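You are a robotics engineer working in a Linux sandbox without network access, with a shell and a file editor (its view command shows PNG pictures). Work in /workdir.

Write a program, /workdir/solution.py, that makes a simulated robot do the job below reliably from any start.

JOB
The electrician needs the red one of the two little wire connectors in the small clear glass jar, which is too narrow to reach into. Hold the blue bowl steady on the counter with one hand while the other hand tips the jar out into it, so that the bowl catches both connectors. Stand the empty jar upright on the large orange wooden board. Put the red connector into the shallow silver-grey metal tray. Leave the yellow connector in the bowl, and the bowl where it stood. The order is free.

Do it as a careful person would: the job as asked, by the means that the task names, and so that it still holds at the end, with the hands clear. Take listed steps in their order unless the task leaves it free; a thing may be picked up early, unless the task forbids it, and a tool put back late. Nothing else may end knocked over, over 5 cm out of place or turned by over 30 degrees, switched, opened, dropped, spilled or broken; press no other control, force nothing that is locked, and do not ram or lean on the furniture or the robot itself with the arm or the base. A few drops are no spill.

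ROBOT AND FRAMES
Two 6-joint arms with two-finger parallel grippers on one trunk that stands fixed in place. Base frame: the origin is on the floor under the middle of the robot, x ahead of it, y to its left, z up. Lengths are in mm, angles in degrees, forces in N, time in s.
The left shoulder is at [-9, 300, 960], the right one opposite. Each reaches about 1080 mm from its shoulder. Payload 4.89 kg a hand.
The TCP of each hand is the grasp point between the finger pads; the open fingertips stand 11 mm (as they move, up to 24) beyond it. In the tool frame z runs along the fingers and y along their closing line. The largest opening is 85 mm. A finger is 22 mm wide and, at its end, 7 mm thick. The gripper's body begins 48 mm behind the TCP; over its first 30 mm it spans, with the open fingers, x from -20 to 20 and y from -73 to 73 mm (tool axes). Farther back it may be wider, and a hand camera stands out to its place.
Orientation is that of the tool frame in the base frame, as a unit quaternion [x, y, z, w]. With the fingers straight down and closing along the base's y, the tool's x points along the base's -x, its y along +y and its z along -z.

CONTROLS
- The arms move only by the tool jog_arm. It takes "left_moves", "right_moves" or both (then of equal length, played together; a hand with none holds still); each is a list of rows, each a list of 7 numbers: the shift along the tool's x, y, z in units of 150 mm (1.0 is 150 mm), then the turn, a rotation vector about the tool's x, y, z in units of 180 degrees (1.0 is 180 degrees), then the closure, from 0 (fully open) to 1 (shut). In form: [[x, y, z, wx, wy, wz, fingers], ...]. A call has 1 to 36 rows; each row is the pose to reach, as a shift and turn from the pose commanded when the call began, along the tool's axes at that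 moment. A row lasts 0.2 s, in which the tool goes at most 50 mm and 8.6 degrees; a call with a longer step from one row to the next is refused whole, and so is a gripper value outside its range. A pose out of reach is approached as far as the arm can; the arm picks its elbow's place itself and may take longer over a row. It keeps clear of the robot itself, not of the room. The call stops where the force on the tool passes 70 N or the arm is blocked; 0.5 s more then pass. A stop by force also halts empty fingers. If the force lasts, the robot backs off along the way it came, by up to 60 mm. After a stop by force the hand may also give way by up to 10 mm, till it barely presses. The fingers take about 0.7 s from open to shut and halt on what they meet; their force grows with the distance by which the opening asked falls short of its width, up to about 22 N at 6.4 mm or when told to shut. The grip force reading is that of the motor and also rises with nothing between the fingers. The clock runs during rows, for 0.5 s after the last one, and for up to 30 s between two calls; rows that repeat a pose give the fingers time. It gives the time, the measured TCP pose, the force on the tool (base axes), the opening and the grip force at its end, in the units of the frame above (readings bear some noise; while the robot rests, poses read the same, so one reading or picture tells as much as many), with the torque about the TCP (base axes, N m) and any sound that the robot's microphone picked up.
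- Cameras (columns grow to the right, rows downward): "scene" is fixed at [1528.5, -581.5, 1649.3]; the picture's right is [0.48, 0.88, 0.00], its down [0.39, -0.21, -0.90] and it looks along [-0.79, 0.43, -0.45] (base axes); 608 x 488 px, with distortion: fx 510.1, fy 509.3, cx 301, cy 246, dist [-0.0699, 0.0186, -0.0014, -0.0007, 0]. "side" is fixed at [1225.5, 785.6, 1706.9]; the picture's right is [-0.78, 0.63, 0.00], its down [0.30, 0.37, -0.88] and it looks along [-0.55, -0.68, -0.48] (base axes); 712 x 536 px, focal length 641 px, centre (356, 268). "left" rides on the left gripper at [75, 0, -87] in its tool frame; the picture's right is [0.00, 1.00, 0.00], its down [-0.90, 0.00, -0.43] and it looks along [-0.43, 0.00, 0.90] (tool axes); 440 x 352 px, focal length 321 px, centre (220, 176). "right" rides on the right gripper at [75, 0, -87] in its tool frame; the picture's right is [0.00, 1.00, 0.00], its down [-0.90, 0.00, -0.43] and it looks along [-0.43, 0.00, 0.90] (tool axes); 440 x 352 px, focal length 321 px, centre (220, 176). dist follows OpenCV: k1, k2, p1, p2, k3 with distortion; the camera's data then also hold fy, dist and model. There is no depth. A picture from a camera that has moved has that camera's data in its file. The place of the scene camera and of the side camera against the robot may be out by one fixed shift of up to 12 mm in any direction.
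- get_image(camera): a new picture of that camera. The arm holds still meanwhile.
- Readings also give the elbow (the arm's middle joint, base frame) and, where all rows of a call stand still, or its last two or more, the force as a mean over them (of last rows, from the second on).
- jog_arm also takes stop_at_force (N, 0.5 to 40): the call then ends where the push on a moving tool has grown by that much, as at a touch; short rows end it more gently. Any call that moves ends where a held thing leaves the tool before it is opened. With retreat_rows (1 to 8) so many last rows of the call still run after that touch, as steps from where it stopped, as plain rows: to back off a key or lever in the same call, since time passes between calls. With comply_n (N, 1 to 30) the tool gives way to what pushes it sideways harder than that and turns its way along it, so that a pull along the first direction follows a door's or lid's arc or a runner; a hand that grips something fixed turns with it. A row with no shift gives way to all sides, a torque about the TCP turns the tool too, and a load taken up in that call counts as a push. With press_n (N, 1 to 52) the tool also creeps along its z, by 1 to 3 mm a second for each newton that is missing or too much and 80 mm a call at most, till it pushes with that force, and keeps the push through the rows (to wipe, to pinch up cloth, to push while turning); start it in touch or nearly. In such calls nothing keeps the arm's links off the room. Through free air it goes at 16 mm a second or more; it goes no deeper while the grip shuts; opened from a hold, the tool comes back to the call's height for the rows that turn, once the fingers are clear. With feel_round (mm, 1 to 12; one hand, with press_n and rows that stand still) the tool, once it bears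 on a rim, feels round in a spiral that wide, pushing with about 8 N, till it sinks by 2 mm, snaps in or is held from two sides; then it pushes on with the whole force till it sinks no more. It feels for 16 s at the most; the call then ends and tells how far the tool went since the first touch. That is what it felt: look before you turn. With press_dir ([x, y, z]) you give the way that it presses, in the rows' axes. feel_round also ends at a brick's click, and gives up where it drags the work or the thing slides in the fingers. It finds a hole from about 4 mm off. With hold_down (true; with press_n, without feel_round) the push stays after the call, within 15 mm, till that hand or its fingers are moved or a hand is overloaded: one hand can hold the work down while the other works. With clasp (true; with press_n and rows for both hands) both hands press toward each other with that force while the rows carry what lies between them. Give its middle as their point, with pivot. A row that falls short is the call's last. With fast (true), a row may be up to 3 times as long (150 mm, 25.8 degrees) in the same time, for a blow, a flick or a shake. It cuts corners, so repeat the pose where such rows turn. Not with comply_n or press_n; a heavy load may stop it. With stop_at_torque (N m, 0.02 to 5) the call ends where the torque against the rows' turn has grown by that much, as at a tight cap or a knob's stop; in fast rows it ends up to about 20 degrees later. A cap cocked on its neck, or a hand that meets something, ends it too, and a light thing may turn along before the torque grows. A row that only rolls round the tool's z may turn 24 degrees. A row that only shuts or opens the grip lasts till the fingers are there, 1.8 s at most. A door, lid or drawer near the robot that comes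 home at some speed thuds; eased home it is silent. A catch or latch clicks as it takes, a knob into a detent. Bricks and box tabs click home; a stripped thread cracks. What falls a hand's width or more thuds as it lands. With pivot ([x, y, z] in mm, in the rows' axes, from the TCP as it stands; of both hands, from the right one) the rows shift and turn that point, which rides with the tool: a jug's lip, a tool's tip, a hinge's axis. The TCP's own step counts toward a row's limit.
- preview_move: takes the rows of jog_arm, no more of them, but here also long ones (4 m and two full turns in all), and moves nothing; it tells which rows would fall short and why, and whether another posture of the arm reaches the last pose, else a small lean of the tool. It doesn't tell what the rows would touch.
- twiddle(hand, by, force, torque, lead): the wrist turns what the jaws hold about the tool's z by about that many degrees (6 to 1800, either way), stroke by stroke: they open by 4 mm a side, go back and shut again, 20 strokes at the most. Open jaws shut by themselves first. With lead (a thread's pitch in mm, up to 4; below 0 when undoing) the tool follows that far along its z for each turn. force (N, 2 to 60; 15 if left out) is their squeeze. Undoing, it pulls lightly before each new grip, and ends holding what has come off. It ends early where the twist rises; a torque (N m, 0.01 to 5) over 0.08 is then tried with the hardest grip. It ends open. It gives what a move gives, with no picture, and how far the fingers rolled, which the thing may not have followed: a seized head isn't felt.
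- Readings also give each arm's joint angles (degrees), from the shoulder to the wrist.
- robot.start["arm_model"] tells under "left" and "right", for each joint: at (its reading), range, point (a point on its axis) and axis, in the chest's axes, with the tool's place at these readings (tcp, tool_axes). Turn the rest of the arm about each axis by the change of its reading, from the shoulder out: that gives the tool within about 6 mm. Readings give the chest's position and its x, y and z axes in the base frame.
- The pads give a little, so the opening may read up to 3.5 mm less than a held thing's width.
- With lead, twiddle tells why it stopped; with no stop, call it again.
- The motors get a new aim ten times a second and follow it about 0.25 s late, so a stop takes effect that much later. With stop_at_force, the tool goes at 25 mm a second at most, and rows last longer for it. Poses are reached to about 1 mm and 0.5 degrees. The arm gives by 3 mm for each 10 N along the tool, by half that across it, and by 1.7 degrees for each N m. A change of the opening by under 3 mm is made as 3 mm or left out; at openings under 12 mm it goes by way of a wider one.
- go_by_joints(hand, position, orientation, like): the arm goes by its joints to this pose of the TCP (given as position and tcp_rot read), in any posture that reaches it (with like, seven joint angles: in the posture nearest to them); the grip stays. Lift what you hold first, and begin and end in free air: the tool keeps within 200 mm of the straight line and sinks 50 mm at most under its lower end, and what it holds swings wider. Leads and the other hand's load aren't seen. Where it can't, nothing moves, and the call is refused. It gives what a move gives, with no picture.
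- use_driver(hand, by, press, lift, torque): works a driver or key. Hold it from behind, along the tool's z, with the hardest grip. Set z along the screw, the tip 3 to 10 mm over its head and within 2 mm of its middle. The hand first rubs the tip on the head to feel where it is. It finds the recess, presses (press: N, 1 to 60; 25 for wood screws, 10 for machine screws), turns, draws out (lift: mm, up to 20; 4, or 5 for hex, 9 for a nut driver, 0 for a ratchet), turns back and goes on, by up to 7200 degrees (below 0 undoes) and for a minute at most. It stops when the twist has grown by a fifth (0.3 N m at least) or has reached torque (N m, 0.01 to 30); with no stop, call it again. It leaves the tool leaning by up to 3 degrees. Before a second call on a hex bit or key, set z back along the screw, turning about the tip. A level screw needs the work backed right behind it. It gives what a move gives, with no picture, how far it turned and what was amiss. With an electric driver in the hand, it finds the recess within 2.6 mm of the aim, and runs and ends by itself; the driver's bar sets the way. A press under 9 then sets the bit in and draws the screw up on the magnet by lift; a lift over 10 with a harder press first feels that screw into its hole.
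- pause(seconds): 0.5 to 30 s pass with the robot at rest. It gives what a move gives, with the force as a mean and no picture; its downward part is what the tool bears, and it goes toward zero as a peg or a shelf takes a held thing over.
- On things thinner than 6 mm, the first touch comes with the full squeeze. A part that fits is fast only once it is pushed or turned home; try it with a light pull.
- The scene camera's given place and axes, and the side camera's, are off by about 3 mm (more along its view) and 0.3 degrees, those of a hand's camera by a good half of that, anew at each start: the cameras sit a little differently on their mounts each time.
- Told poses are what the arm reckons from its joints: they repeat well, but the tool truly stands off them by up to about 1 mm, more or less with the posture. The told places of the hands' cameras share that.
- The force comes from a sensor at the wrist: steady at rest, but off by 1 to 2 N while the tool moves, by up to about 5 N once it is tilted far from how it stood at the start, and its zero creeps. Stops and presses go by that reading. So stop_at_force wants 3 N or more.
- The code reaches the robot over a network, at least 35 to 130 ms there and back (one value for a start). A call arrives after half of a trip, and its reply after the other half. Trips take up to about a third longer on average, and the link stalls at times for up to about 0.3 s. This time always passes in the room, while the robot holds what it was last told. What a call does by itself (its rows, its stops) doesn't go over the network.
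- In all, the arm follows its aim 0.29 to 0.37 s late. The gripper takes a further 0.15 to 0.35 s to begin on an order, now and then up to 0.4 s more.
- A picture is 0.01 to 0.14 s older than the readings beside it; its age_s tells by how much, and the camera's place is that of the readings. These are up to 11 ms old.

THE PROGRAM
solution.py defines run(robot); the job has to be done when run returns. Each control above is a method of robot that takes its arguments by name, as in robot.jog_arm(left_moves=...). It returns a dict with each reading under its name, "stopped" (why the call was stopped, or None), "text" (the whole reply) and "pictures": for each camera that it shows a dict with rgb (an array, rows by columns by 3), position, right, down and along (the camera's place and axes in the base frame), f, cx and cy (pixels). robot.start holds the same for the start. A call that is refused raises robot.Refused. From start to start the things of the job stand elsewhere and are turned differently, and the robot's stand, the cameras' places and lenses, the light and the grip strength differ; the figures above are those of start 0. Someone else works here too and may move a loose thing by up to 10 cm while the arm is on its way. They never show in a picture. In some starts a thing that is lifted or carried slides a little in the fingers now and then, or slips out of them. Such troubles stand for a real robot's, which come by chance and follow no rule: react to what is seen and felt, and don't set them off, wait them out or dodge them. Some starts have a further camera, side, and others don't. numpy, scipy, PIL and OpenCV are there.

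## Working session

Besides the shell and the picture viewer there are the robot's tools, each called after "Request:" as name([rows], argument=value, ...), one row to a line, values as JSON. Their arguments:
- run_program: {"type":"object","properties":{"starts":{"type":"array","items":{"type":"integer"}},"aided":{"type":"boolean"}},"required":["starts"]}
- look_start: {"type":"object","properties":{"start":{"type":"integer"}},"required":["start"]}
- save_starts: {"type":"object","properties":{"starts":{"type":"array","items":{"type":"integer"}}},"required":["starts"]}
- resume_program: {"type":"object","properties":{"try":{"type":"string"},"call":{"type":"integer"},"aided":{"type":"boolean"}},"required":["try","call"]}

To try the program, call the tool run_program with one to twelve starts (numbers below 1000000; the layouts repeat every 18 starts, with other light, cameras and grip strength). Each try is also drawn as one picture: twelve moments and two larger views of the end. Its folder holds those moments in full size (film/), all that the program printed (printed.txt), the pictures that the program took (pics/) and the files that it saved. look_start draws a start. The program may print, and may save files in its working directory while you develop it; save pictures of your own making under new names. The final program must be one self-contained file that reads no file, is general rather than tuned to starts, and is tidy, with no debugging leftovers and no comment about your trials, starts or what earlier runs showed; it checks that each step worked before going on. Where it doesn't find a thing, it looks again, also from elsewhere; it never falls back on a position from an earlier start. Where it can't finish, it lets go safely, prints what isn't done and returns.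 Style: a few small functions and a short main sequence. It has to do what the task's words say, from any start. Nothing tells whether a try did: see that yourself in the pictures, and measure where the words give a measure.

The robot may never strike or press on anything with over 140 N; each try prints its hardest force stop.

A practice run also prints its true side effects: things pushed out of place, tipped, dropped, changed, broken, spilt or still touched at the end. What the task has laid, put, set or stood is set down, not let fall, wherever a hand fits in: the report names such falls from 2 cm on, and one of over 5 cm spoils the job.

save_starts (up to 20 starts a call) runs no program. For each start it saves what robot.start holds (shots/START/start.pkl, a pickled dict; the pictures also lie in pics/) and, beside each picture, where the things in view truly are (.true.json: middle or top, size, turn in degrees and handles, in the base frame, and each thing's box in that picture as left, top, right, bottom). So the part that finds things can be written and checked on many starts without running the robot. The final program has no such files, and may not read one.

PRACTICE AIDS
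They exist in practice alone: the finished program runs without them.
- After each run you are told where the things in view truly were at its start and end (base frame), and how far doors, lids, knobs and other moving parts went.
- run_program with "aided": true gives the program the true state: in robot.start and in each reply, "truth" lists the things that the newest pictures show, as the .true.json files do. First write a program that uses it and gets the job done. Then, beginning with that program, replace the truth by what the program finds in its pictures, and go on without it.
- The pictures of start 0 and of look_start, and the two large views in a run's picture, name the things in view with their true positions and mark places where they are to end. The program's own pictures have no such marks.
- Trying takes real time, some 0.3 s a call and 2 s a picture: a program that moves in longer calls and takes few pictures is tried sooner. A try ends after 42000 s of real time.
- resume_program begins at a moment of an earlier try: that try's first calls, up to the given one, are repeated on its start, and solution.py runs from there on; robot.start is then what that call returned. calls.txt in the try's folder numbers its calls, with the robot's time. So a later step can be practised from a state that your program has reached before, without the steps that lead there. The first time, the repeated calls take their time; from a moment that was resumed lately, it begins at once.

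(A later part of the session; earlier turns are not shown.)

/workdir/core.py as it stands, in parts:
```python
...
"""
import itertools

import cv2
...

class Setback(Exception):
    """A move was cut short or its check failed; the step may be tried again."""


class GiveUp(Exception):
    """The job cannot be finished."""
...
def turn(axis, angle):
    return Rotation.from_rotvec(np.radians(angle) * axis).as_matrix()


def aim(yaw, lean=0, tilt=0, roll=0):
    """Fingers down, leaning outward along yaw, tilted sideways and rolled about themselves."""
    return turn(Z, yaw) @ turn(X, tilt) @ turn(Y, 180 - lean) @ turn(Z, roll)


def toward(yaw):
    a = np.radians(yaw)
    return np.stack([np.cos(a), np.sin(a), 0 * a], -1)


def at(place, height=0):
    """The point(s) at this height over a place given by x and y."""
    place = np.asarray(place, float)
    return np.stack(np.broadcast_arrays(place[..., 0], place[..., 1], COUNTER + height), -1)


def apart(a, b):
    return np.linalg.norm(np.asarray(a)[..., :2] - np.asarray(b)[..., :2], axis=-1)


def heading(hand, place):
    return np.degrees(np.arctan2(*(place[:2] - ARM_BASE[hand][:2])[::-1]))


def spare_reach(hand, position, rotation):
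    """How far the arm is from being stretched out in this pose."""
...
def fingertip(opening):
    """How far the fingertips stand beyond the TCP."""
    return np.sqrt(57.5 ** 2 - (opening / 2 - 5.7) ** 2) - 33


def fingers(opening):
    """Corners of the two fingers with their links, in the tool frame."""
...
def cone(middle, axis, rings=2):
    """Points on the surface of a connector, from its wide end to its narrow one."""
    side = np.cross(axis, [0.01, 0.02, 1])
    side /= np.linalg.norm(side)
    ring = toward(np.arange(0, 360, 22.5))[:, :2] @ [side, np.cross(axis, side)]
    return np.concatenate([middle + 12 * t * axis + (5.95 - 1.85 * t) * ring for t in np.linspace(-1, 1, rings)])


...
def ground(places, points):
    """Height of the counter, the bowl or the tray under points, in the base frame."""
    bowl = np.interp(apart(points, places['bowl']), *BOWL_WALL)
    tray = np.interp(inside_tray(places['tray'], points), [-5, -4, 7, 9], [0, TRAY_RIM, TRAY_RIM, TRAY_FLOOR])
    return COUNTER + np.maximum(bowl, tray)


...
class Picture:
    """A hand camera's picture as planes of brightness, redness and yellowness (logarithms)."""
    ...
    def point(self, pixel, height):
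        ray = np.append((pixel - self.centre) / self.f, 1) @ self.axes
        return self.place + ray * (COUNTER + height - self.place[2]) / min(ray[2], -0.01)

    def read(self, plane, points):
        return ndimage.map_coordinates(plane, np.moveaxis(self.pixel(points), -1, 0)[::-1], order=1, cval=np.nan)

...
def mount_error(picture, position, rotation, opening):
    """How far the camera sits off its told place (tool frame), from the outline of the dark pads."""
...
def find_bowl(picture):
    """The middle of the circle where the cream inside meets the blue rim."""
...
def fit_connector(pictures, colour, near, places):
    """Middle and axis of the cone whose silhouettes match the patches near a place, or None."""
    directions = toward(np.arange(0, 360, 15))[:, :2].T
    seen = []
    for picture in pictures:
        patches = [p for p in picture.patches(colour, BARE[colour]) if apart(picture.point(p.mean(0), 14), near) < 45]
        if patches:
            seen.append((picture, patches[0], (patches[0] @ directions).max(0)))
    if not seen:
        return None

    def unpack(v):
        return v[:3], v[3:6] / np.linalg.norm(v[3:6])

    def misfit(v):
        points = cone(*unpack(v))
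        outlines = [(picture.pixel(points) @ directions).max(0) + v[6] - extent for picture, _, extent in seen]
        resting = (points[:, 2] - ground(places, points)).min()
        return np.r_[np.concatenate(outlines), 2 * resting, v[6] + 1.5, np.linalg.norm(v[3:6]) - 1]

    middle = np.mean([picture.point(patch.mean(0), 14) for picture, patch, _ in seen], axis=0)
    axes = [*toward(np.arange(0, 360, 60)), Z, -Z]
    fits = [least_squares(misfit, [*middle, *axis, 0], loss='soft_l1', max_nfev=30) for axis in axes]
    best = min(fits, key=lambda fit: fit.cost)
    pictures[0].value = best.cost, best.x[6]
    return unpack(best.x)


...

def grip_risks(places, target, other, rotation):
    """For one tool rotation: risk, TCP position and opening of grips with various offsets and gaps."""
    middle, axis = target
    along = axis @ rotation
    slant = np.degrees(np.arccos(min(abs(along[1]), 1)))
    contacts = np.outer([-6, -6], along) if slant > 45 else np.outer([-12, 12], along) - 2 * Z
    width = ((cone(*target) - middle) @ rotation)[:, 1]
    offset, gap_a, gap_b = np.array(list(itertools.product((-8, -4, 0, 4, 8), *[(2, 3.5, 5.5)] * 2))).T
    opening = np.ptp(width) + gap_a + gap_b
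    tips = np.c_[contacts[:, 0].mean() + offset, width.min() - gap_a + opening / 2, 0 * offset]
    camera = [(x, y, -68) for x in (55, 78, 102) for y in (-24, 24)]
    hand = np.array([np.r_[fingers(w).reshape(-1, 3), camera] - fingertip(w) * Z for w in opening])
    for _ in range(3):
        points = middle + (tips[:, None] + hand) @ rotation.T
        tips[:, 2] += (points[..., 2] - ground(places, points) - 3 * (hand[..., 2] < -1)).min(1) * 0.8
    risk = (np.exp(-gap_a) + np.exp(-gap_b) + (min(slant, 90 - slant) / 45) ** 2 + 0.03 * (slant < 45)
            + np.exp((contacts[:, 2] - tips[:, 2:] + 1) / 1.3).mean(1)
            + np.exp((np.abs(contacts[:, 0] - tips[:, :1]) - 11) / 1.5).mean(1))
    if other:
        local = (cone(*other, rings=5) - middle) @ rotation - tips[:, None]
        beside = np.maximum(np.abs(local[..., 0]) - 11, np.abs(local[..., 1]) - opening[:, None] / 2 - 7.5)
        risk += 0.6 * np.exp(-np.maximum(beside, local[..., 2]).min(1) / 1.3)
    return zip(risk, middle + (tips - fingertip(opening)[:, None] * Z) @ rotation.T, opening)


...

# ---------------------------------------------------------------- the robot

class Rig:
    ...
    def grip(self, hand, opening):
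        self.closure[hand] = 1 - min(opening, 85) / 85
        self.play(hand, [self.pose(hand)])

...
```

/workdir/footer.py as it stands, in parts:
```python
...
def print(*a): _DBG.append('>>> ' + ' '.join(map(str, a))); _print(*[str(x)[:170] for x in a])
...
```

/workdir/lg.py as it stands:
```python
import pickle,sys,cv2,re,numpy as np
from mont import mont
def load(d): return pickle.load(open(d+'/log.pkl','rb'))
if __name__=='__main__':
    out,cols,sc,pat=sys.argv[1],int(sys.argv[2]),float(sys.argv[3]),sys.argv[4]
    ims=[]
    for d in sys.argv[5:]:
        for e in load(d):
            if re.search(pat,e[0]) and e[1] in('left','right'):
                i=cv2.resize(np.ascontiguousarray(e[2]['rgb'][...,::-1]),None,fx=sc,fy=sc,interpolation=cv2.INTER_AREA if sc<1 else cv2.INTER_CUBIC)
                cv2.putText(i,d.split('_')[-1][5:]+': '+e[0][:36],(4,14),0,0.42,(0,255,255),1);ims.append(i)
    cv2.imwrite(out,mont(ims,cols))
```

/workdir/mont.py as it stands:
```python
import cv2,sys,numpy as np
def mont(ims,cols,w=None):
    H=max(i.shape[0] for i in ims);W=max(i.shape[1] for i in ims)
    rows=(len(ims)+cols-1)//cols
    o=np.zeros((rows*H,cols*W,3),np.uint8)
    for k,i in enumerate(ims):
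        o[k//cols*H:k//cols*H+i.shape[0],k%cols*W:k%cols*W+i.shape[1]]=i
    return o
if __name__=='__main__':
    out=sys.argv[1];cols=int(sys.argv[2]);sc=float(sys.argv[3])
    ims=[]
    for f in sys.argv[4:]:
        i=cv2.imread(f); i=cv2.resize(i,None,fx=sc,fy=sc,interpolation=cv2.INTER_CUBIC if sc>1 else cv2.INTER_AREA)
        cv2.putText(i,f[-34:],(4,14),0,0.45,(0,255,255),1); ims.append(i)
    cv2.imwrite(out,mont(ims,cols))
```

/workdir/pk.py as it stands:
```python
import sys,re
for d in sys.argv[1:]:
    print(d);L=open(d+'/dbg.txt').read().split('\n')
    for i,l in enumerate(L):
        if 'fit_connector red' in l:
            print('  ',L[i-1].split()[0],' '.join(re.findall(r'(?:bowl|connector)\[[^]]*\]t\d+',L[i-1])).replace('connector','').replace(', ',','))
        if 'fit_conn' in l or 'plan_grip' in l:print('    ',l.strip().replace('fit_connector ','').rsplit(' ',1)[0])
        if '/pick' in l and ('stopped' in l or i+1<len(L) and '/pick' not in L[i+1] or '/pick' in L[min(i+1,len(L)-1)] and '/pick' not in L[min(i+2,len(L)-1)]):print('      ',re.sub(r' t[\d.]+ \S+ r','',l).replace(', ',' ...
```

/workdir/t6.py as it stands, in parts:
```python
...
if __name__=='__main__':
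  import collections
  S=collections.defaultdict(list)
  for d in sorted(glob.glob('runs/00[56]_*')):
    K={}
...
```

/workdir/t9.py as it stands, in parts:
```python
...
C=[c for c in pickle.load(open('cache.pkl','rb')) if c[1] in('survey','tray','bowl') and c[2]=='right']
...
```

```bash
cd /workdir && python3 pk.py runs/009_start20 runs/009_start23 runs/009_start26 runs/009_start28 && python3 -c "
import lg
L=lg.load('runs/009_start20')
for e in L:
    if 'measure' in e[0]:
        print(e[0]); 
        for t in e[3]:
            if 'connector' in t['name']: print(t)
        break
"
```

```text
runs/009_start20
   50 bowl[749,-166,1094]t0 [772,-157,1074]t99 [754,-158,1074]t99
     red ([770.99,-156.43,1077.07],[-0.12,0.91,-0.4]) val (8.11,-1.30)
     yellow ([753.74,-157.78,1077.24],[-0.41,0.82,-0.41]) val (7.89,-1.40)
     plan_grip  (2.15,([774.41,-173.47,1099.21],[0.2,0.35,-0.91]),25.92) val 
     plan_grip  (0.47,([746.81,-159.63,1094.88],[0.,-0.14,-0.99]),35.46) val 
       54 n15 [746.6,-159.8,1093.8] op36.4 F[-0.3,-0.1,0.2] stopped in row 15 (right hand):
       56 n2 [746.3,-159.6,1094.9] op24.4 F[0.0,0.3,0.0]  
       57 n7 [746.1,-149.3,1169.0] op24.4 F[-0.1,-0.3,-0.8]  
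   71 bowl[749,-166,1094]t0 [775,-156,1074]t99 [744,-167,1074]t99
     red ([774.41,-155.94,1075.91],[-0.32,0.95,-0.01]) val (5.79,-1.77)
     yellow ([743.98,-166.84,1077.47],[-0.36,0.84,-0.4]) val (7.70,-2.20)
     plan_grip  (0.16,([767.87,-157.89,1095.93],[0.12,0.07,-0.99]),33.50) val 
       75 n15 [768.1,-157.8,1096.7] op33.2 F[0.2,-0.4,0.5] stopped in row 14 (right hand): 
       77 n2 [767.6,-158.7,1103.2] op11.6 F[-0.8,-2.5,9.6]  
       78 n7 [764.1,-160.3,1128.0] op0.0 F[0.7,0.1,-0.7] stopped in row 3 (right hand): the
   89 bowl[749,-166,1094]t0 [761,-148,1074]t99 [744,-167,1074]t99
     red ([760.55,-148.27,1076.04],[-0.53,0.85,0.01]) val (4.39,-1.75)
     yellow ([744.34,-167.05,1076.37],[-0.4,0.91,0.02]) val (9.02,-2.48)
     plan_grip  (0.17,([756.12,-152.02,1096.03],[0.24,0.14,-0.96]),33.21) val 
       93 n15 [756.7,-152.4,1095.6] op32.8 F[1.1,-0.5,0.6] stopped in row 15 (right hand): 
       94 n2 [756.6,-152.2,1096.4] op32.8 F[1.8,0.3,-0.6]  
       95 n2 [756.7,-153.6,1103.0] op6.8 F[0.8,-3.9,9.6]  
   106 bowl[750,-165,1094]t0 [759,-146,1074]t99 [744,-167,1074]t99
     red ([758.97,-146.21,1075.7],[-0.63,0.77,-0.03]) val (4.05,-1.68)
     yellow ([744.33,-166.85,1075.75],[-0.41,0.91,-0.02]) val (7.20,-2.37)
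     plan_grip  (0.22,([756.3,-151.28,1095.4],[0.14,0.24,-0.96]),36.35) val 
       110 n15 [756.8,-150.8,1095.1] op36.8 F[1.3,-0.3,1.0] stopped in row 15 (right hand):
       112 n2 [757.0,-151.9,1101.1] op14.8 F[1.1,-1.6,9.6]  
       113 n7 [752.5,-157.8,1125.3] op0.0 F[1.3,0.4,-0.1] stopped in row 3 (right hand): th
   124 bowl[751,-163,1094]t0 [753,-138,1074]t99 [744,-165,1074]t99
     red ([752.85,-138.3,1075.93],[-0.76,0.59,-0.26]) val (10.47,-1.61)
     yellow ([744.43,-165.17,1076.14],[-0.38,0.92,-0.01]) val (7.15,-2.35)
     plan_grip  (0.56,([760.5,-146.19,1097.79],[0.24,0.14,-0.96]),27.23) val 
     plan_grip  (0.05,([748.29,-174.4,1093.14],[0.,-0.,-1.]),26.59) val 
       128 n15 [748.6,-174.1,1091.6] op26.8 F[-0.2,0.0,0.6] stopped in row 15 (right hand):
       130 n2 [748.5,-174.0,1092.6] op15.6 F[-0.2,0.1,0.1]  
       131 n7 [748.2,-173.9,1167.7] op15.6 F[-0.5,-0.3,-0.5]  
   145 bowl[751,-165,1094]t0 [751,-143,1074]t99 [742,-185,1074]t99
     red ([751.13,-142.85,1075.78],[-0.79,0.61,-0.02]) val (7.46,-1.79)
     yellow ([741.67,-185.11,1076.2],[-0.88,-0.4,-0.26]) val (8.78,-2.30)
     plan_grip  (0.13,([757.72,-151.27,1094.9],[0.07,0.12,-0.99]),26.40) val 
       149 n15 [757.4,-151.7,1094.8] op26.0 F[0.5,-0.1,1.0] stopped in row 15 (right hand):
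       151 n2 [757.2,-151.7,1095.6] op15.6 F[0.4,0.5,0.1]  
       152 n7 [752.1,-160.6,1169.9] op15.6 F[0.1,0.1,-0.5]  
runs/009_start23
   52 bowl[763,-221,1094]t0 [782,-203,1074]t99 [774,-236,1074]t99
     red ([780.78,-202.14,1076.19],[-0.72,0.69,-0.01]) val (6.51,-1.80)
     yellow ([773.23,-235.16,1076.55],[0.12,0.99,0.03]) val (10.69,-2.19)
     plan_grip  (0.21,([776.55,-205.82,1096.53],[0.24,0.14,-0.96]),33.73) val 
       56 n15 [777.4,-206.4,1096.6] op32.9 F[-0.6,-1.8,2.0] stopped in row 15 (right hand):
       57 n2 [777.1,-206.2,1097.4] op32.9 F[-0.3,-1.1,0.9]  
       58 n2 [777.0,-207.4,1105.4] op0.0 F[-0.3,-1.2,1.9] stopped in row 2 (right hand): th
   69 bowl[763,-221,1094]t0 [775,-196,1074]t99 [774,-236,1074]t99
     red ([774.83,-195.8,1076.17],[-0.84,0.54,-0.01]) val (5.62,-1.74)
     yellow ([773.3,-234.82,1077.7],[0.15,0.9,-0.42]) val (11.68,-1.92)
     plan_grip  (0.16,([770.85,-204.41,1094.43],[0.14,0.24,-0.96]),33.23) val 
       73 n15 [771.0,-204.5,1094.3] op32.9 F[-1.0,-1.5,2.0] stopped in row 14 (right hand):
       75 n2 [771.2,-206.5,1102.9] op9.4 F[1.1,-5.4,13.5]  
       76 n7 [767.0,-211.4,1121.8] op0.0 F[-0.1,-0.7,0.5] stopped in row 3 (right hand): th
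   87 bowl[763,-220,1094]t0 [766,-194,1074]t99 [774,-236,1074]t99
     red ([765.06,-193.11,1075.14],[-0.92,0.37,-0.07]) val (7.27,-1.74)
     yellow ([773.37,-234.63,1076.19],[0.13,0.99,0.01]) val (10.04,-2.18)
     plan_grip  (0.38,([765.56,-200.27,1095.86],[0.,0.14,-0.99]),34.88) val 
       91 n15 [765.5,-200.6,1095.5] op34.6 F[0.4,-1.2,1.7] stopped in row 15 (right hand): 
       93 n2 [766.8,-201.9,1104.3] op8.4 F[4.1,-3.6,14.9]  
       94 n7 [765.0,-205.3,1131.4] op0.0 F[0.2,-0.7,0.8] stopped in row 3 (right hand): the
   105 bowl[763,-220,1094]t0 [755,-200,1074]t99 [774,-236,1074]t99
     red ([754.11,-199.35,1075.62],[-0.97,0.22,-0.08]) val (7.80,-1.82)
     yellow ([773.17,-234.42,1077.6],[0.14,0.89,-0.43]) val (15.29,-1.80)
     plan_grip  (0.12,([759.94,-203.34,1095.33],[0.,0.14,-0.99]),26.41) val 
       109 n16 [759.8,-203.7,1095.4] op26.9 F[0.4,-2.0,1.5] stopped in row 16 (right hand):
       111 n2 [760.0,-203.4,1096.4] op16.1 F[0.1,-1.3,0.3]  
       112 n7 [760.1,-213.5,1169.9] op16.1 F[0.6,-1.5,0.5]  
runs/009_start26
   52 bowl[701,-123,1094]t0 [720,-143,1074]t99 [704,-127,1074]t99
     red ([719.92,-142.48,1075.22],[-0.62,-0.74,-0.24]) val (7.67,-1.75)
     yellow ([704.69,-126.34,1077.86],[-0.25,0.86,-0.45]) val (9.14,-1.24)
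     plan_grip  (2.64,([715.31,-138.58,1100.2],[0.46,-0.26,-0.85]),33.31) val 
     plan_grip  (0.28,([701.12,-129.71,1096.88],[0.,0.28,-0.96]),27.12) val 
       56 n15 [701.5,-129.2,1095.5] op27.2 F[-0.1,-0.2,0.4] stopped in row 15 (right hand):
       58 n2 [701.0,-129.2,1096.7] op13.9 F[-0.3,0.3,0.2]  
       59 n7 [701.4,-150.3,1168.6] op13.9 F[-0.1,0.6,-1.1]  
   73 bowl[701,-123,1094]t0 [720,-143,1074]t99 [697,-109,1074]t99
     red ([719.88,-142.34,1075.48],[-0.64,-0.76,-0.07]) val (7.95,-1.88)
     yellow ([696.51,-108.69,1075.63],[-0.93,-0.35,-0.03]) val (7.96,-1.96)
     plan_grip  (0.29,([715.46,-137.07,1096.64],[0.12,-0.07,-0.99]),34.26) val 
       77 n15 [715.1,-136.5,1096.0] op34.3 F[-1.2,0.2,0.9] stopped in row 15 (right hand): 
       79 n2 [715.2,-136.1,1103.2] op13.6 F[0.5,-0.7,10.4]  
       80 n7 [711.8,-134.6,1124.9] op0.0 F[-0.4,0.0,-0.6] stopped in row 3 (right hand): th
   91 bowl[701,-123,1094]t0 [679,-134,1074]t99 [697,-109,1074]t99
     red ([679.34,-132.86,1076.59],[-0.07,-0.94,-0.35]) val (7.27,-1.17)
     yellow ([696.54,-108.9,1075.25],[-0.91,-0.33,-0.26]) val (6.34,-1.88)
     plan_grip  (0.17,([684.25,-126.49,1097.61],[-0.14,-0.24,-0.96]),24.27) val 
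       97 n2 [684.1,-127.0,1096.2] op15.6 F[0.4,0.5,-0.2]  
       98 n7 [694.6,-109.8,1167.8] op15.6 F[-0.1,0.0,-1.1]  
runs/009_start28
   52 bowl[689,-222,1094]t0 [703,-201,1074]t99 [710,-229,1074]t99
     red ([702.87,-200.98,1076.24],[-0.77,0.64,0.]) val (8.27,-1.54)
     yellow ([709.36,-228.47,1078.27],[-0.14,0.87,-0.47]) val (9.99,-1.90)
     plan_grip  (0.41,([699.9,-204.87,1097.],[0.2,0.35,-0.91]),34.56) val 
       56 n15 [700.4,-204.8,1096.5] op36.1 F[0.5,-0.6,1.6] stopped in row 15 (right hand): 
       58 n2 [700.5,-205.9,1102.9] op14.8 F[0.0,-3.2,10.2]  
       59 n6 [694.5,-215.5,1124.6] op0.0 F[0.8,-0.5,0.1] stopped in row 3 (right hand): the
   70 bowl[689,-222,1094]t0 [693,-197,1074]t99 [710,-229,1074]t99
     red ([692.42,-196.49,1075.4],[-0.89,0.38,-0.26]) val (6.23,-1.72)
     yellow ([709.49,-228.42,1076.92],[-0.16,0.9,-0.42]) val (7.37,-1.90)
     plan_grip  (0.26,([694.11,-202.86,1097.21],[0.,0.28,-0.96]),22.49) val 
       74 n15 [694.0,-202.5,1096.5] op21.6 F[-0.6,-0.5,0.5] stopped in row 15 (right hand):
       76 n2 [694.2,-202.4,1097.6] op15.7 F[-0.1,0.0,0.1]  
       77 n7 [693.8,-222.9,1169.3] op15.7 F[-0.6,0.0,-0.4]  
48 sort_connectors/deliver/measure_connectors
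{'name': 'wire connector', 'centre': [772.0, -157.0, 1074.0], 'size': [16.0, 16.0, 24.0], 'yaw': -2.0, 'tilt': 99, 'foot_top_z': [1061.0, 1087.0]}
{'name': 'wire connector', 'centre': [754.0, -158.0, 1074.0], 'size': [16.0, 16.0, 24.0], 'yaw': 26.0, 'tilt': 99, 'foot_top_z': [1064.0, 1084.0]}
```

```bash
cd /workdir && cat > t7.py <<'EOF'
import glob,lg,collections,numpy as np
c=collections.Counter()
for d in sorted(glob.glob('runs/00[5-9]_*')):
    try:L=lg.load(d)
    except Exception as e: print(d,e);continue
    first=True
    for e in L:
        if 'measure' in e[0] and e[3]:
            b=[t for t in e[3] if 'bowl' in t['name']]
            cs=[t for t in e[3] if 'connector' in t['name']]
            if first and b:
                print(d,[(t['tilt'],t['centre'][2],round(np.hypot(*(np.array(t['centre'])-b[0]['centre'])[:2]))) for t in cs], round(np.linalg.norm(np.array(cs[0]['centre'])-cs[-1]['centre'])))
                first=False
            for t in cs:c[t['tilt']]+=1
print(c)
EOF
python3 t7.py; python3 lg.py v/m.png 4 1 'measure' runs/009_start20 runs/009_start26
```

```text
runs/008_start17 [(99, 1074.0, 24), (99, 1074.0, 23)] 35
runs/008_start5 [(99, 1074.0, 22), (99, 1074.0, 17)] 38
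runs/008_start8 [(99, 1074.0, 20), (99, 1074.0, 18)] 15
runs/009_start18 [(99, 1074.0, 6), (99, 1074.0, 15)] 21
runs/009_start19 [(121, 1078.0, 29), (99, 1074.0, 17)] 44
runs/009_start20 [(99, 1074.0, 25), (99, 1074.0, 9)] 18
runs/009_start21 [(99, 1074.0, 21), (99, 1074.0, 7)] 25
runs/009_start22 [(99, 1074.0, 22), (99, 1074.0, 5)] 21
runs/009_start23 [(99, 1074.0, 26), (99, 1074.0, 19)] 34
runs/009_start24 [(99, 1074.0, 22), (99, 1074.0, 11)] 12
runs/009_start25 [(99, 1074.0, 22), (99, 1074.0, 20)] 41
runs/009_start26 [(99, 1074.0, 28), (99, 1074.0, 5)] 23
runs/009_start27 [(99, 1074.0, 19), (99, 1074.0, 20)] 35
runs/009_start28 [(99, 1074.0, 25), (99, 1074.0, 22)] 29
runs/009_start4 [(99, 1074.0, 12), (99, 1074.0, 23)] 23
Counter({99: 110, 121: 2})
```

View /workdir/v/m.png

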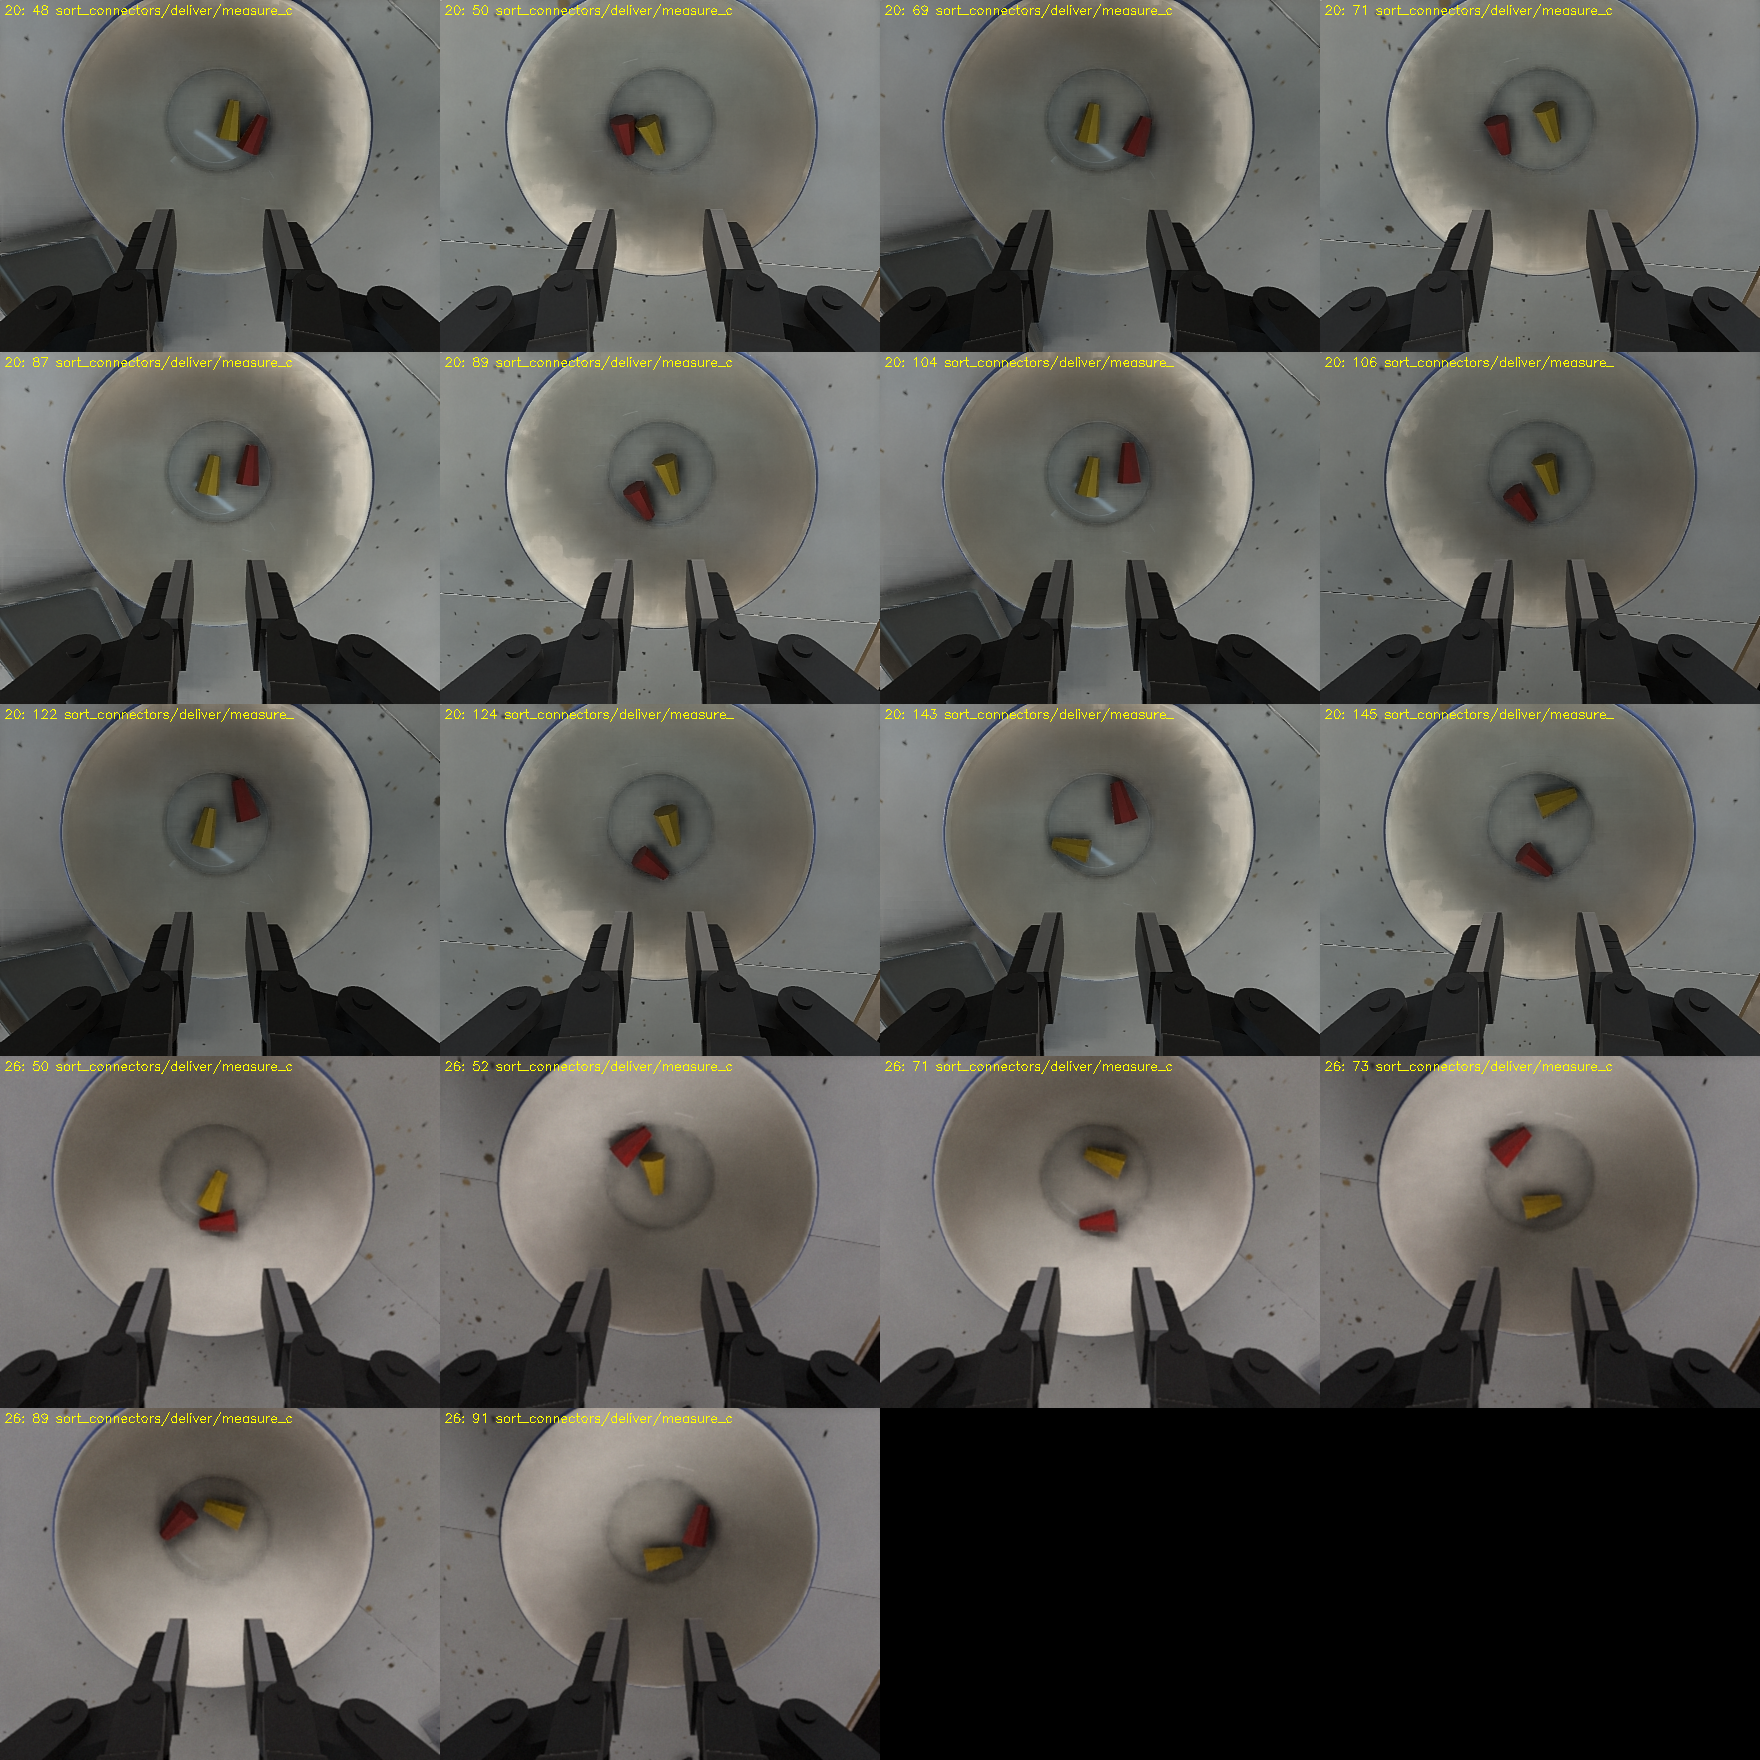

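```bash
cd /workdir && cp core.py core_v1.py && python3 - <<'EOF'
s=open('core.py').read()
old=s[s.index("        resting = (points[:, 2] - ground(places, points)).min()"):s.index("    middle = np.mean([picture.point(patch.mean(0), 14)")]
new='''        lower, upper = np.sort((points[:, 2] - ground(places, points)).reshape(2, -1).min(1))
        priors = [6 * lower, 8 * np.tanh(upper / 4), v[6] + 1.5, np.linalg.norm(v[3:6]) - 1]
        return np.r_[np.concatenate(outlines), priors]

'''
s=s.replace(old,new)
s=s.replace('''    """Middle and axis of the cone whose silhouettes match the patches near a place, or None."""''','''    """Middle and axis of the resting cone whose silhouettes match the patches near a place, or None."""''')
old=s[s.index("def grip_risks("):s.index("# ---------------------------------------------------------------- the robot")]
new='''def grip_risks(places, target, other, rotation, drag):
    """For one tool rotation: risk, TCP positions before and after the drag, and opening of various grips."""
    middle, axis = target
    along = axis @ rotation
    slant = np.degrees(np.arccos(min(abs(along[1]), 1)))
    contacts = np.outer([-6, -6], along) if slant > 45 else np.outer([-12, 12], along) - 2 * Z
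    width = ((cone(*target) - middle) @ rotation)[:, 1]
    offset, gap_a, gap_b = np.array(list(itertools.product((-8, -4, 0, 4, 8), *[(2, 3.5, 5.5)] * 2))).T
    opening = np.ptp(width) + gap_a + gap_b
    camera = [(x, y, -68) for x in (55, 78, 102) for y in (-24, 24)]
    hand = np.array([np.r_[fingers(w).reshape(-1, 3), camera] - fingertip(w) * Z for w in opening])

    def sink(tips):
        for _ in range(3):
            points = middle + (tips[:, None] + hand) @ rotation.T
            clearance = (points[..., 2] - ground(places, points) - 3 * (hand[..., 2] < -1)).min(1)
            tips = tips + 0.8 * clearance[:, None] * Z
        return tips

    def too_high(tips, limits):
        return np.exp((limits[:, 2] - tips[:, 2:] + 1) / 1.3).mean(1)

    def on_other(tips):
        local = (cone(*other, rings=5) - middle) @ rotation - tips[:, None]
        beside = np.maximum(np.abs(local[..., 0]) - 11, np.abs(local[..., 1]) - opening[:, None] / 2 - 7.5)
        return np.exp(-np.maximum(beside, local[..., 2]).min(1) / 1.3)

    first = sink(np.c_[contacts[:, 0].mean() + offset, width.min() - gap_a + opening / 2, 0 * offset])
    last = sink(first + drag @ rotation)
    risk = (np.exp(-gap_a) + np.exp(-gap_b) + (min(slant, 90 - slant) / 45) ** 2 + 0.15 * (slant < 45)
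            + too_high(first, contacts - 3 * Z) + too_high(last, contacts + drag @ rotation)
            + np.exp((np.abs(contacts[:, 0] - first[:, :1]) - 11) / 1.5).mean(1))
    if other:
        risk += 0.6 * on_other(first) + 0.2 * np.minimum(on_other(last), 2)
    return zip(risk, *(middle + (tips - fingertip(opening)[:, None] * Z) @ rotation.T for tips in (first, last)), opening)


def plan_grip(places, target, other):
    """The least risky grip that misses the walls and the other connector.

    At the bowl's wall the outer finger cannot go deep enough, so the open fingers
    may first drag the connector toward the middle.
    """
    middle, axis = target
    inward = at(places['bowl']) - at(middle)
    grips = []
    leans = [(0, 0), *itertools.product((8, 16, 24, 32), range(0, 360, 30))]
    for (lean, way), yaw in itertools.product(leans, range(-130, 131, 10)):
        rotation = turn(toward(way), lean) @ aim(heading('right', middle) + yaw)
        if 0.4 < abs(axis @ rotation[:, 1]) < 0.94 or spare_reach('right', middle - 90 * rotation[:, 2], rotation) < 8:
            continue
        line = rotation[:, 1] * [1, 1, 0]
        for length in {0, 9 * np.sign(inward @ line) * (12 < abs(inward @ line) < 45)}:
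            risk, first, last, opening = min(grip_risks(places, target, other, rotation, length * line), key=lambda g: g[0])
            risk += 0.003 * lean + 0.0002 * abs(yaw) + 0.002 * abs(length)
            grips.append(Grip(risk, rotation, opening, first, length * line, last))
    if not grips:
        raise GiveUp('a connector lies out of reach')
    return min(grips, key=lambda grip: grip.risk)


'''
s=s.replace(old,new)
s=s.replace("import itertools\n","import collections\nimport itertools\n",1)
s=s.replace('''

class Setback(''','''
Grip = collections.namedtuple('Grip', 'risk rotation opening first drag last')


class Setback(''',1)
open('core.py','w').write(s)
EOF
cat > t8.py <<'EOF'
import glob,lg,sys,time,numpy as np,importlib
from scipy.spatial.transform import Rotation
import core as C
from multiprocessing import Pool
def cases(d):
    L=lg.load(d); out=[]
    e=[e for e in L if e[1]=='right'][0]
    pos=np.array(e[4]['right_position']);rot=Rotation.from_quat(e[4]['right_tcp_rot']).as_matrix()
    p=C.Picture(e[2]);cast=p.cast;sh=C.mount_error(p,pos,rot,e[4]['right_opening'])
    def pic(e):
        rot=Rotation.from_quat(e[4]['right_tcp_rot']).as_matrix()
        return C.Picture(e[2],cast,rot@sh)
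    M=[i for i,e in enumerate(L) if 'measure' in e[0]]
    for i in M[::2]:
        ps=[pic(L[i]),pic(L[i+1])]
        bowl=C.find_bowl(pic(L[i-1]))
        places={'bowl':bowl,'tray':np.array([0,0,0.])}
        tr=[np.array(t['centre']) for t in L[i][3] if 'connector' in t['name']]
        f={c:C.fit_connector(ps,c,bowl,places) for c in C.BARE}
        t=time.time();g=C.plan_grip(places,f['red'],f['yellow']);t=time.time()-t
        g2=C.plan_grip(places,f['yellow'],f['red']) if g.risk>0.4 else None
        def fg(g,ax):return f"risk {g.risk:.2f} op {g.opening:.0f} lean {np.degrees(np.arccos(-g.rotation[2,2])):.0f} drag {np.linalg.norm(g.drag):.0f} z {g.first[2]:.1f} {g.last[2]:.1f}"
        s=f"{d[5:]} "+' '.join(f"{c[0]} {np.round(min((f[c][0]-x for x in tr),key=np.linalg.norm),1)} az {f[c][1][2]:.2f}" for c in f)+f" r{C.apart(f['red'][0],bowl):.0f} | {fg(g,0)} {t:.0f}s"+(' | Y '+fg(g2,0) if g2 else '')
        out.append(s)
    return out
if __name__=='__main__':
    ds=sorted(sum([glob.glob(a) for a in sys.argv[1:]],[]))
    for o in Pool(4).map(cases,ds):
        for s in o:print(s)
EOF
nproc; OMP_NUM_THREADS=1 python3 t8.py 'runs/00[89]_*'
```

```text
2
008_start17 r [-0.8 -0.1  1.5] az -0.03 y [-0.7  0.9  4.3] az -0.57 r23 | risk 0.21 op 24 lean 8 drag 9 z 1097.0 1094.7 4s
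008_start5 r [-0.8  0.6  0.6] az -0.10 y [-0.4 -0.3  0.7] az -0.09 r21 | risk 0.24 op 24 lean 8 drag 0 z 1095.1 1095.1 3s
008_start8 r [-0.5 -0.2  0. ] az -0.17 y [-0.3 -0.3 -0.1] az -0.16 r20 | risk 0.61 op 34 lean 16 drag 9 z 1098.4 1096.1 3s | Y risk 0.59 op 36 lean 24 drag 9 z 1097.5 1096.1
008_start8 r [-0.4 -0.2 -0.2] az -0.15 y [-0.5 -0.7  0. ] az -0.14 r20 | risk 0.18 op 25 lean 8 drag 0 z 1094.2 1094.2 3s
009_start18 r [-0.6  1.5  0.1] az -0.13 y [-0.7  1.   1.2] az -0.27 r6 | risk 0.43 op 36 lean 0 drag 0 z 1092.7 1092.7 2s | Y risk 0.66 op 30 lean 16 drag 0 z 1096.7 1096.7
009_start19 r [ 1.   0.3 -1.6] az -0.40 y [ 0.6  0.6 -0.2] az -0.15 r28 | risk 0.28 op 24 lean 8 drag 0 z 1097.8 1097.8 2s
009_start20 r [-1.   0.6  2.8] az -0.41 y [0.1 0.1 1.4] az -0.03 r23 | risk 2.50 op 25 lean 16 drag 9 z 1101.6 1097.4 3s | Y risk 0.57 op 37 lean 0 drag 0 z 1091.5 1091.4
009_start20 r [-0.5  0.1  1.5] az -0.03 y [-0.   0.2  3. ] az -0.43 r26 | risk 0.34 op 34 lean 8 drag 0 z 1096.1 1096.1 3s
009_start20 r [-0.4 -0.2  1.7] az -0.01 y [ 0.4 -0.1  2.1] az 0.02 r20 | risk 0.33 op 33 lean 16 drag 0 z 1096.0 1096.0 3s
009_start20 r [ 0.  -0.2  1.3] az -0.05 y [0.3 0.2 1.2] az -0.05 r21 | risk 0.44 op 35 lean 16 drag 0 z 1094.4 1094.4 3s | Y risk 0.19 op 36 lean 0 drag 0 z 1091.2 1091.2
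009_start20 r [ 0.1 -0.3  1.1] az -0.06 y [ 0.4 -0.2  1.7] az -0.01 r24 | risk 0.53 op 34 lean 24 drag 9 z 1098.9 1095.2 4s | Y risk 0.06 op 27 lean 0 drag 0 z 1093.1 1093.1
009_start20 r [0.2 0.2 1.3] az -0.04 y [-0.1 -0.1  1.2] az -0.06 r22 | risk 0.17 op 24 lean 8 drag 0 z 1095.2 1095.1 2s
009_start21 r [ 0.  -0.1  0.8] az -0.08 y [ 0.4 -0.5  0.7] az -0.09 r20 | risk 0.56 op 24 lean 16 drag 9 z 1099.6 1096.0 3s | Y risk 0.17 op 27 lean 0 drag 0 z 1092.1 1092.0
009_start22 r [-0.7  0.6  3.4] az 0.13 y [-0.   0.2  3.2] az -0.45 r21 | risk 0.34 op 27 lean 8 drag 0 z 1096.3 1096.3 2s
009_start23 r [-1.1  0.9  1.7] az -0.01 y [-0.8  1.3  3.1] az -0.44 r25 | risk 0.38 op 33 lean 8 drag 0 z 1095.0 1095.0 3s
009_start23 r [-0.1  0.3  1.6] az -0.02 y [-0.6  1.2  3.1] az -0.44 r27 | risk 0.33 op 33 lean 16 drag 0 z 1094.4 1094.4 3s
009_start23 r [-0.9  1.   0.4] az -0.11 y [-0.6  1.4  1.8] az -0.01 r26 | risk 0.48 op 21 lean 8 drag 9 z 1099.3 1094.8 3s | Y risk 0.17 op 24 lean 8 drag 0 z 1095.1 1095.0
009_start23 r [-1.   0.7  1.2] az -0.27 y [-0.8  1.2  2.1] az 0.02 r21 | risk 0.10 op 27 lean 8 drag 9 z 1098.0 1094.1 3s
009_start24 r [ 0.4 -0.3  0.9] az -0.08 y [ 1.1 -0.1  0.8] az -0.08 r21 | risk 1.14 op 32 lean 24 drag 0 z 1098.3 1098.3 3s | Y risk 0.57 op 36 lean 0 drag 0 z 1092.5 1092.5
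009_start24 r [0.1 0.  0.2] az -0.17 y [ 0.1 -0.2  0.3] az -0.12 r20 | risk 0.32 op 25 lean 8 drag 9 z 1097.7 1094.9 3s
009_start25 r [-0.1 -1.3  0.5] az -0.10 y [ 0.5 -0.8  0.1] az -0.16 r21 | risk 0.26 op 36 lean 0 drag 0 z 1094.6 1094.6 3s
009_start26 r [0.1 0.6 0.4] az -0.12 y [0.7 0.7 3.3] az -0.47 r26 | risk 2.51 op 22 lean 16 drag 9 z 1101.2 1097.3 3s | Y risk 0.30 op 27 lean 16 drag 0 z 1096.9 1096.8
009_start26 r [-0.   0.7  0.7] az -0.09 y [-0.5  0.4  0.7] az -0.22 r26 | risk 0.52 op 34 lean 8 drag 0 z 1094.0 1094.0 3s | Y risk 0.07 op 26 lean 0 drag 0 z 1094.4 1094.4
009_start26 r [0.3 1.4 1.1] az -0.06 y [-0.4  0.1  0.8] az -0.23 r26 | risk 0.38 op 24 lean 8 drag 9 z 1098.7 1094.8 4s
009_start27 r [-0.2  0.4 -0.2] az -0.15 y [ 0.4  1.  -0.2] az -0.15 r20 | risk 0.31 op 36 lean 8 drag 0 z 1094.7 1094.6 4s
009_start28 r [-0.1  0.   1.7] az -0.01 y [-0.2  0.   2.3] az 0.04 r25 | risk 0.56 op 23 lean 16 drag 9 z 1099.6 1097.0 4s | Y risk 0.24 op 24 lean 8 drag 9 z 1098.1 1095.0
009_start28 r [-0.4  0.6  0.5] az -0.20 y [-0.1  0.3  1. ] az -0.07 r25 | risk 0.33 op 23 lean 8 drag 9 z 1098.3 1094.9 2s
009_start4 r [-0.3 -0.9  1.3] az -0.05 y [-1.1  0.2  3.9] az -0.53 r13 | risk 0.31 op 35 lean 0 drag 0 z 1094.3 1094.3 2s
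```

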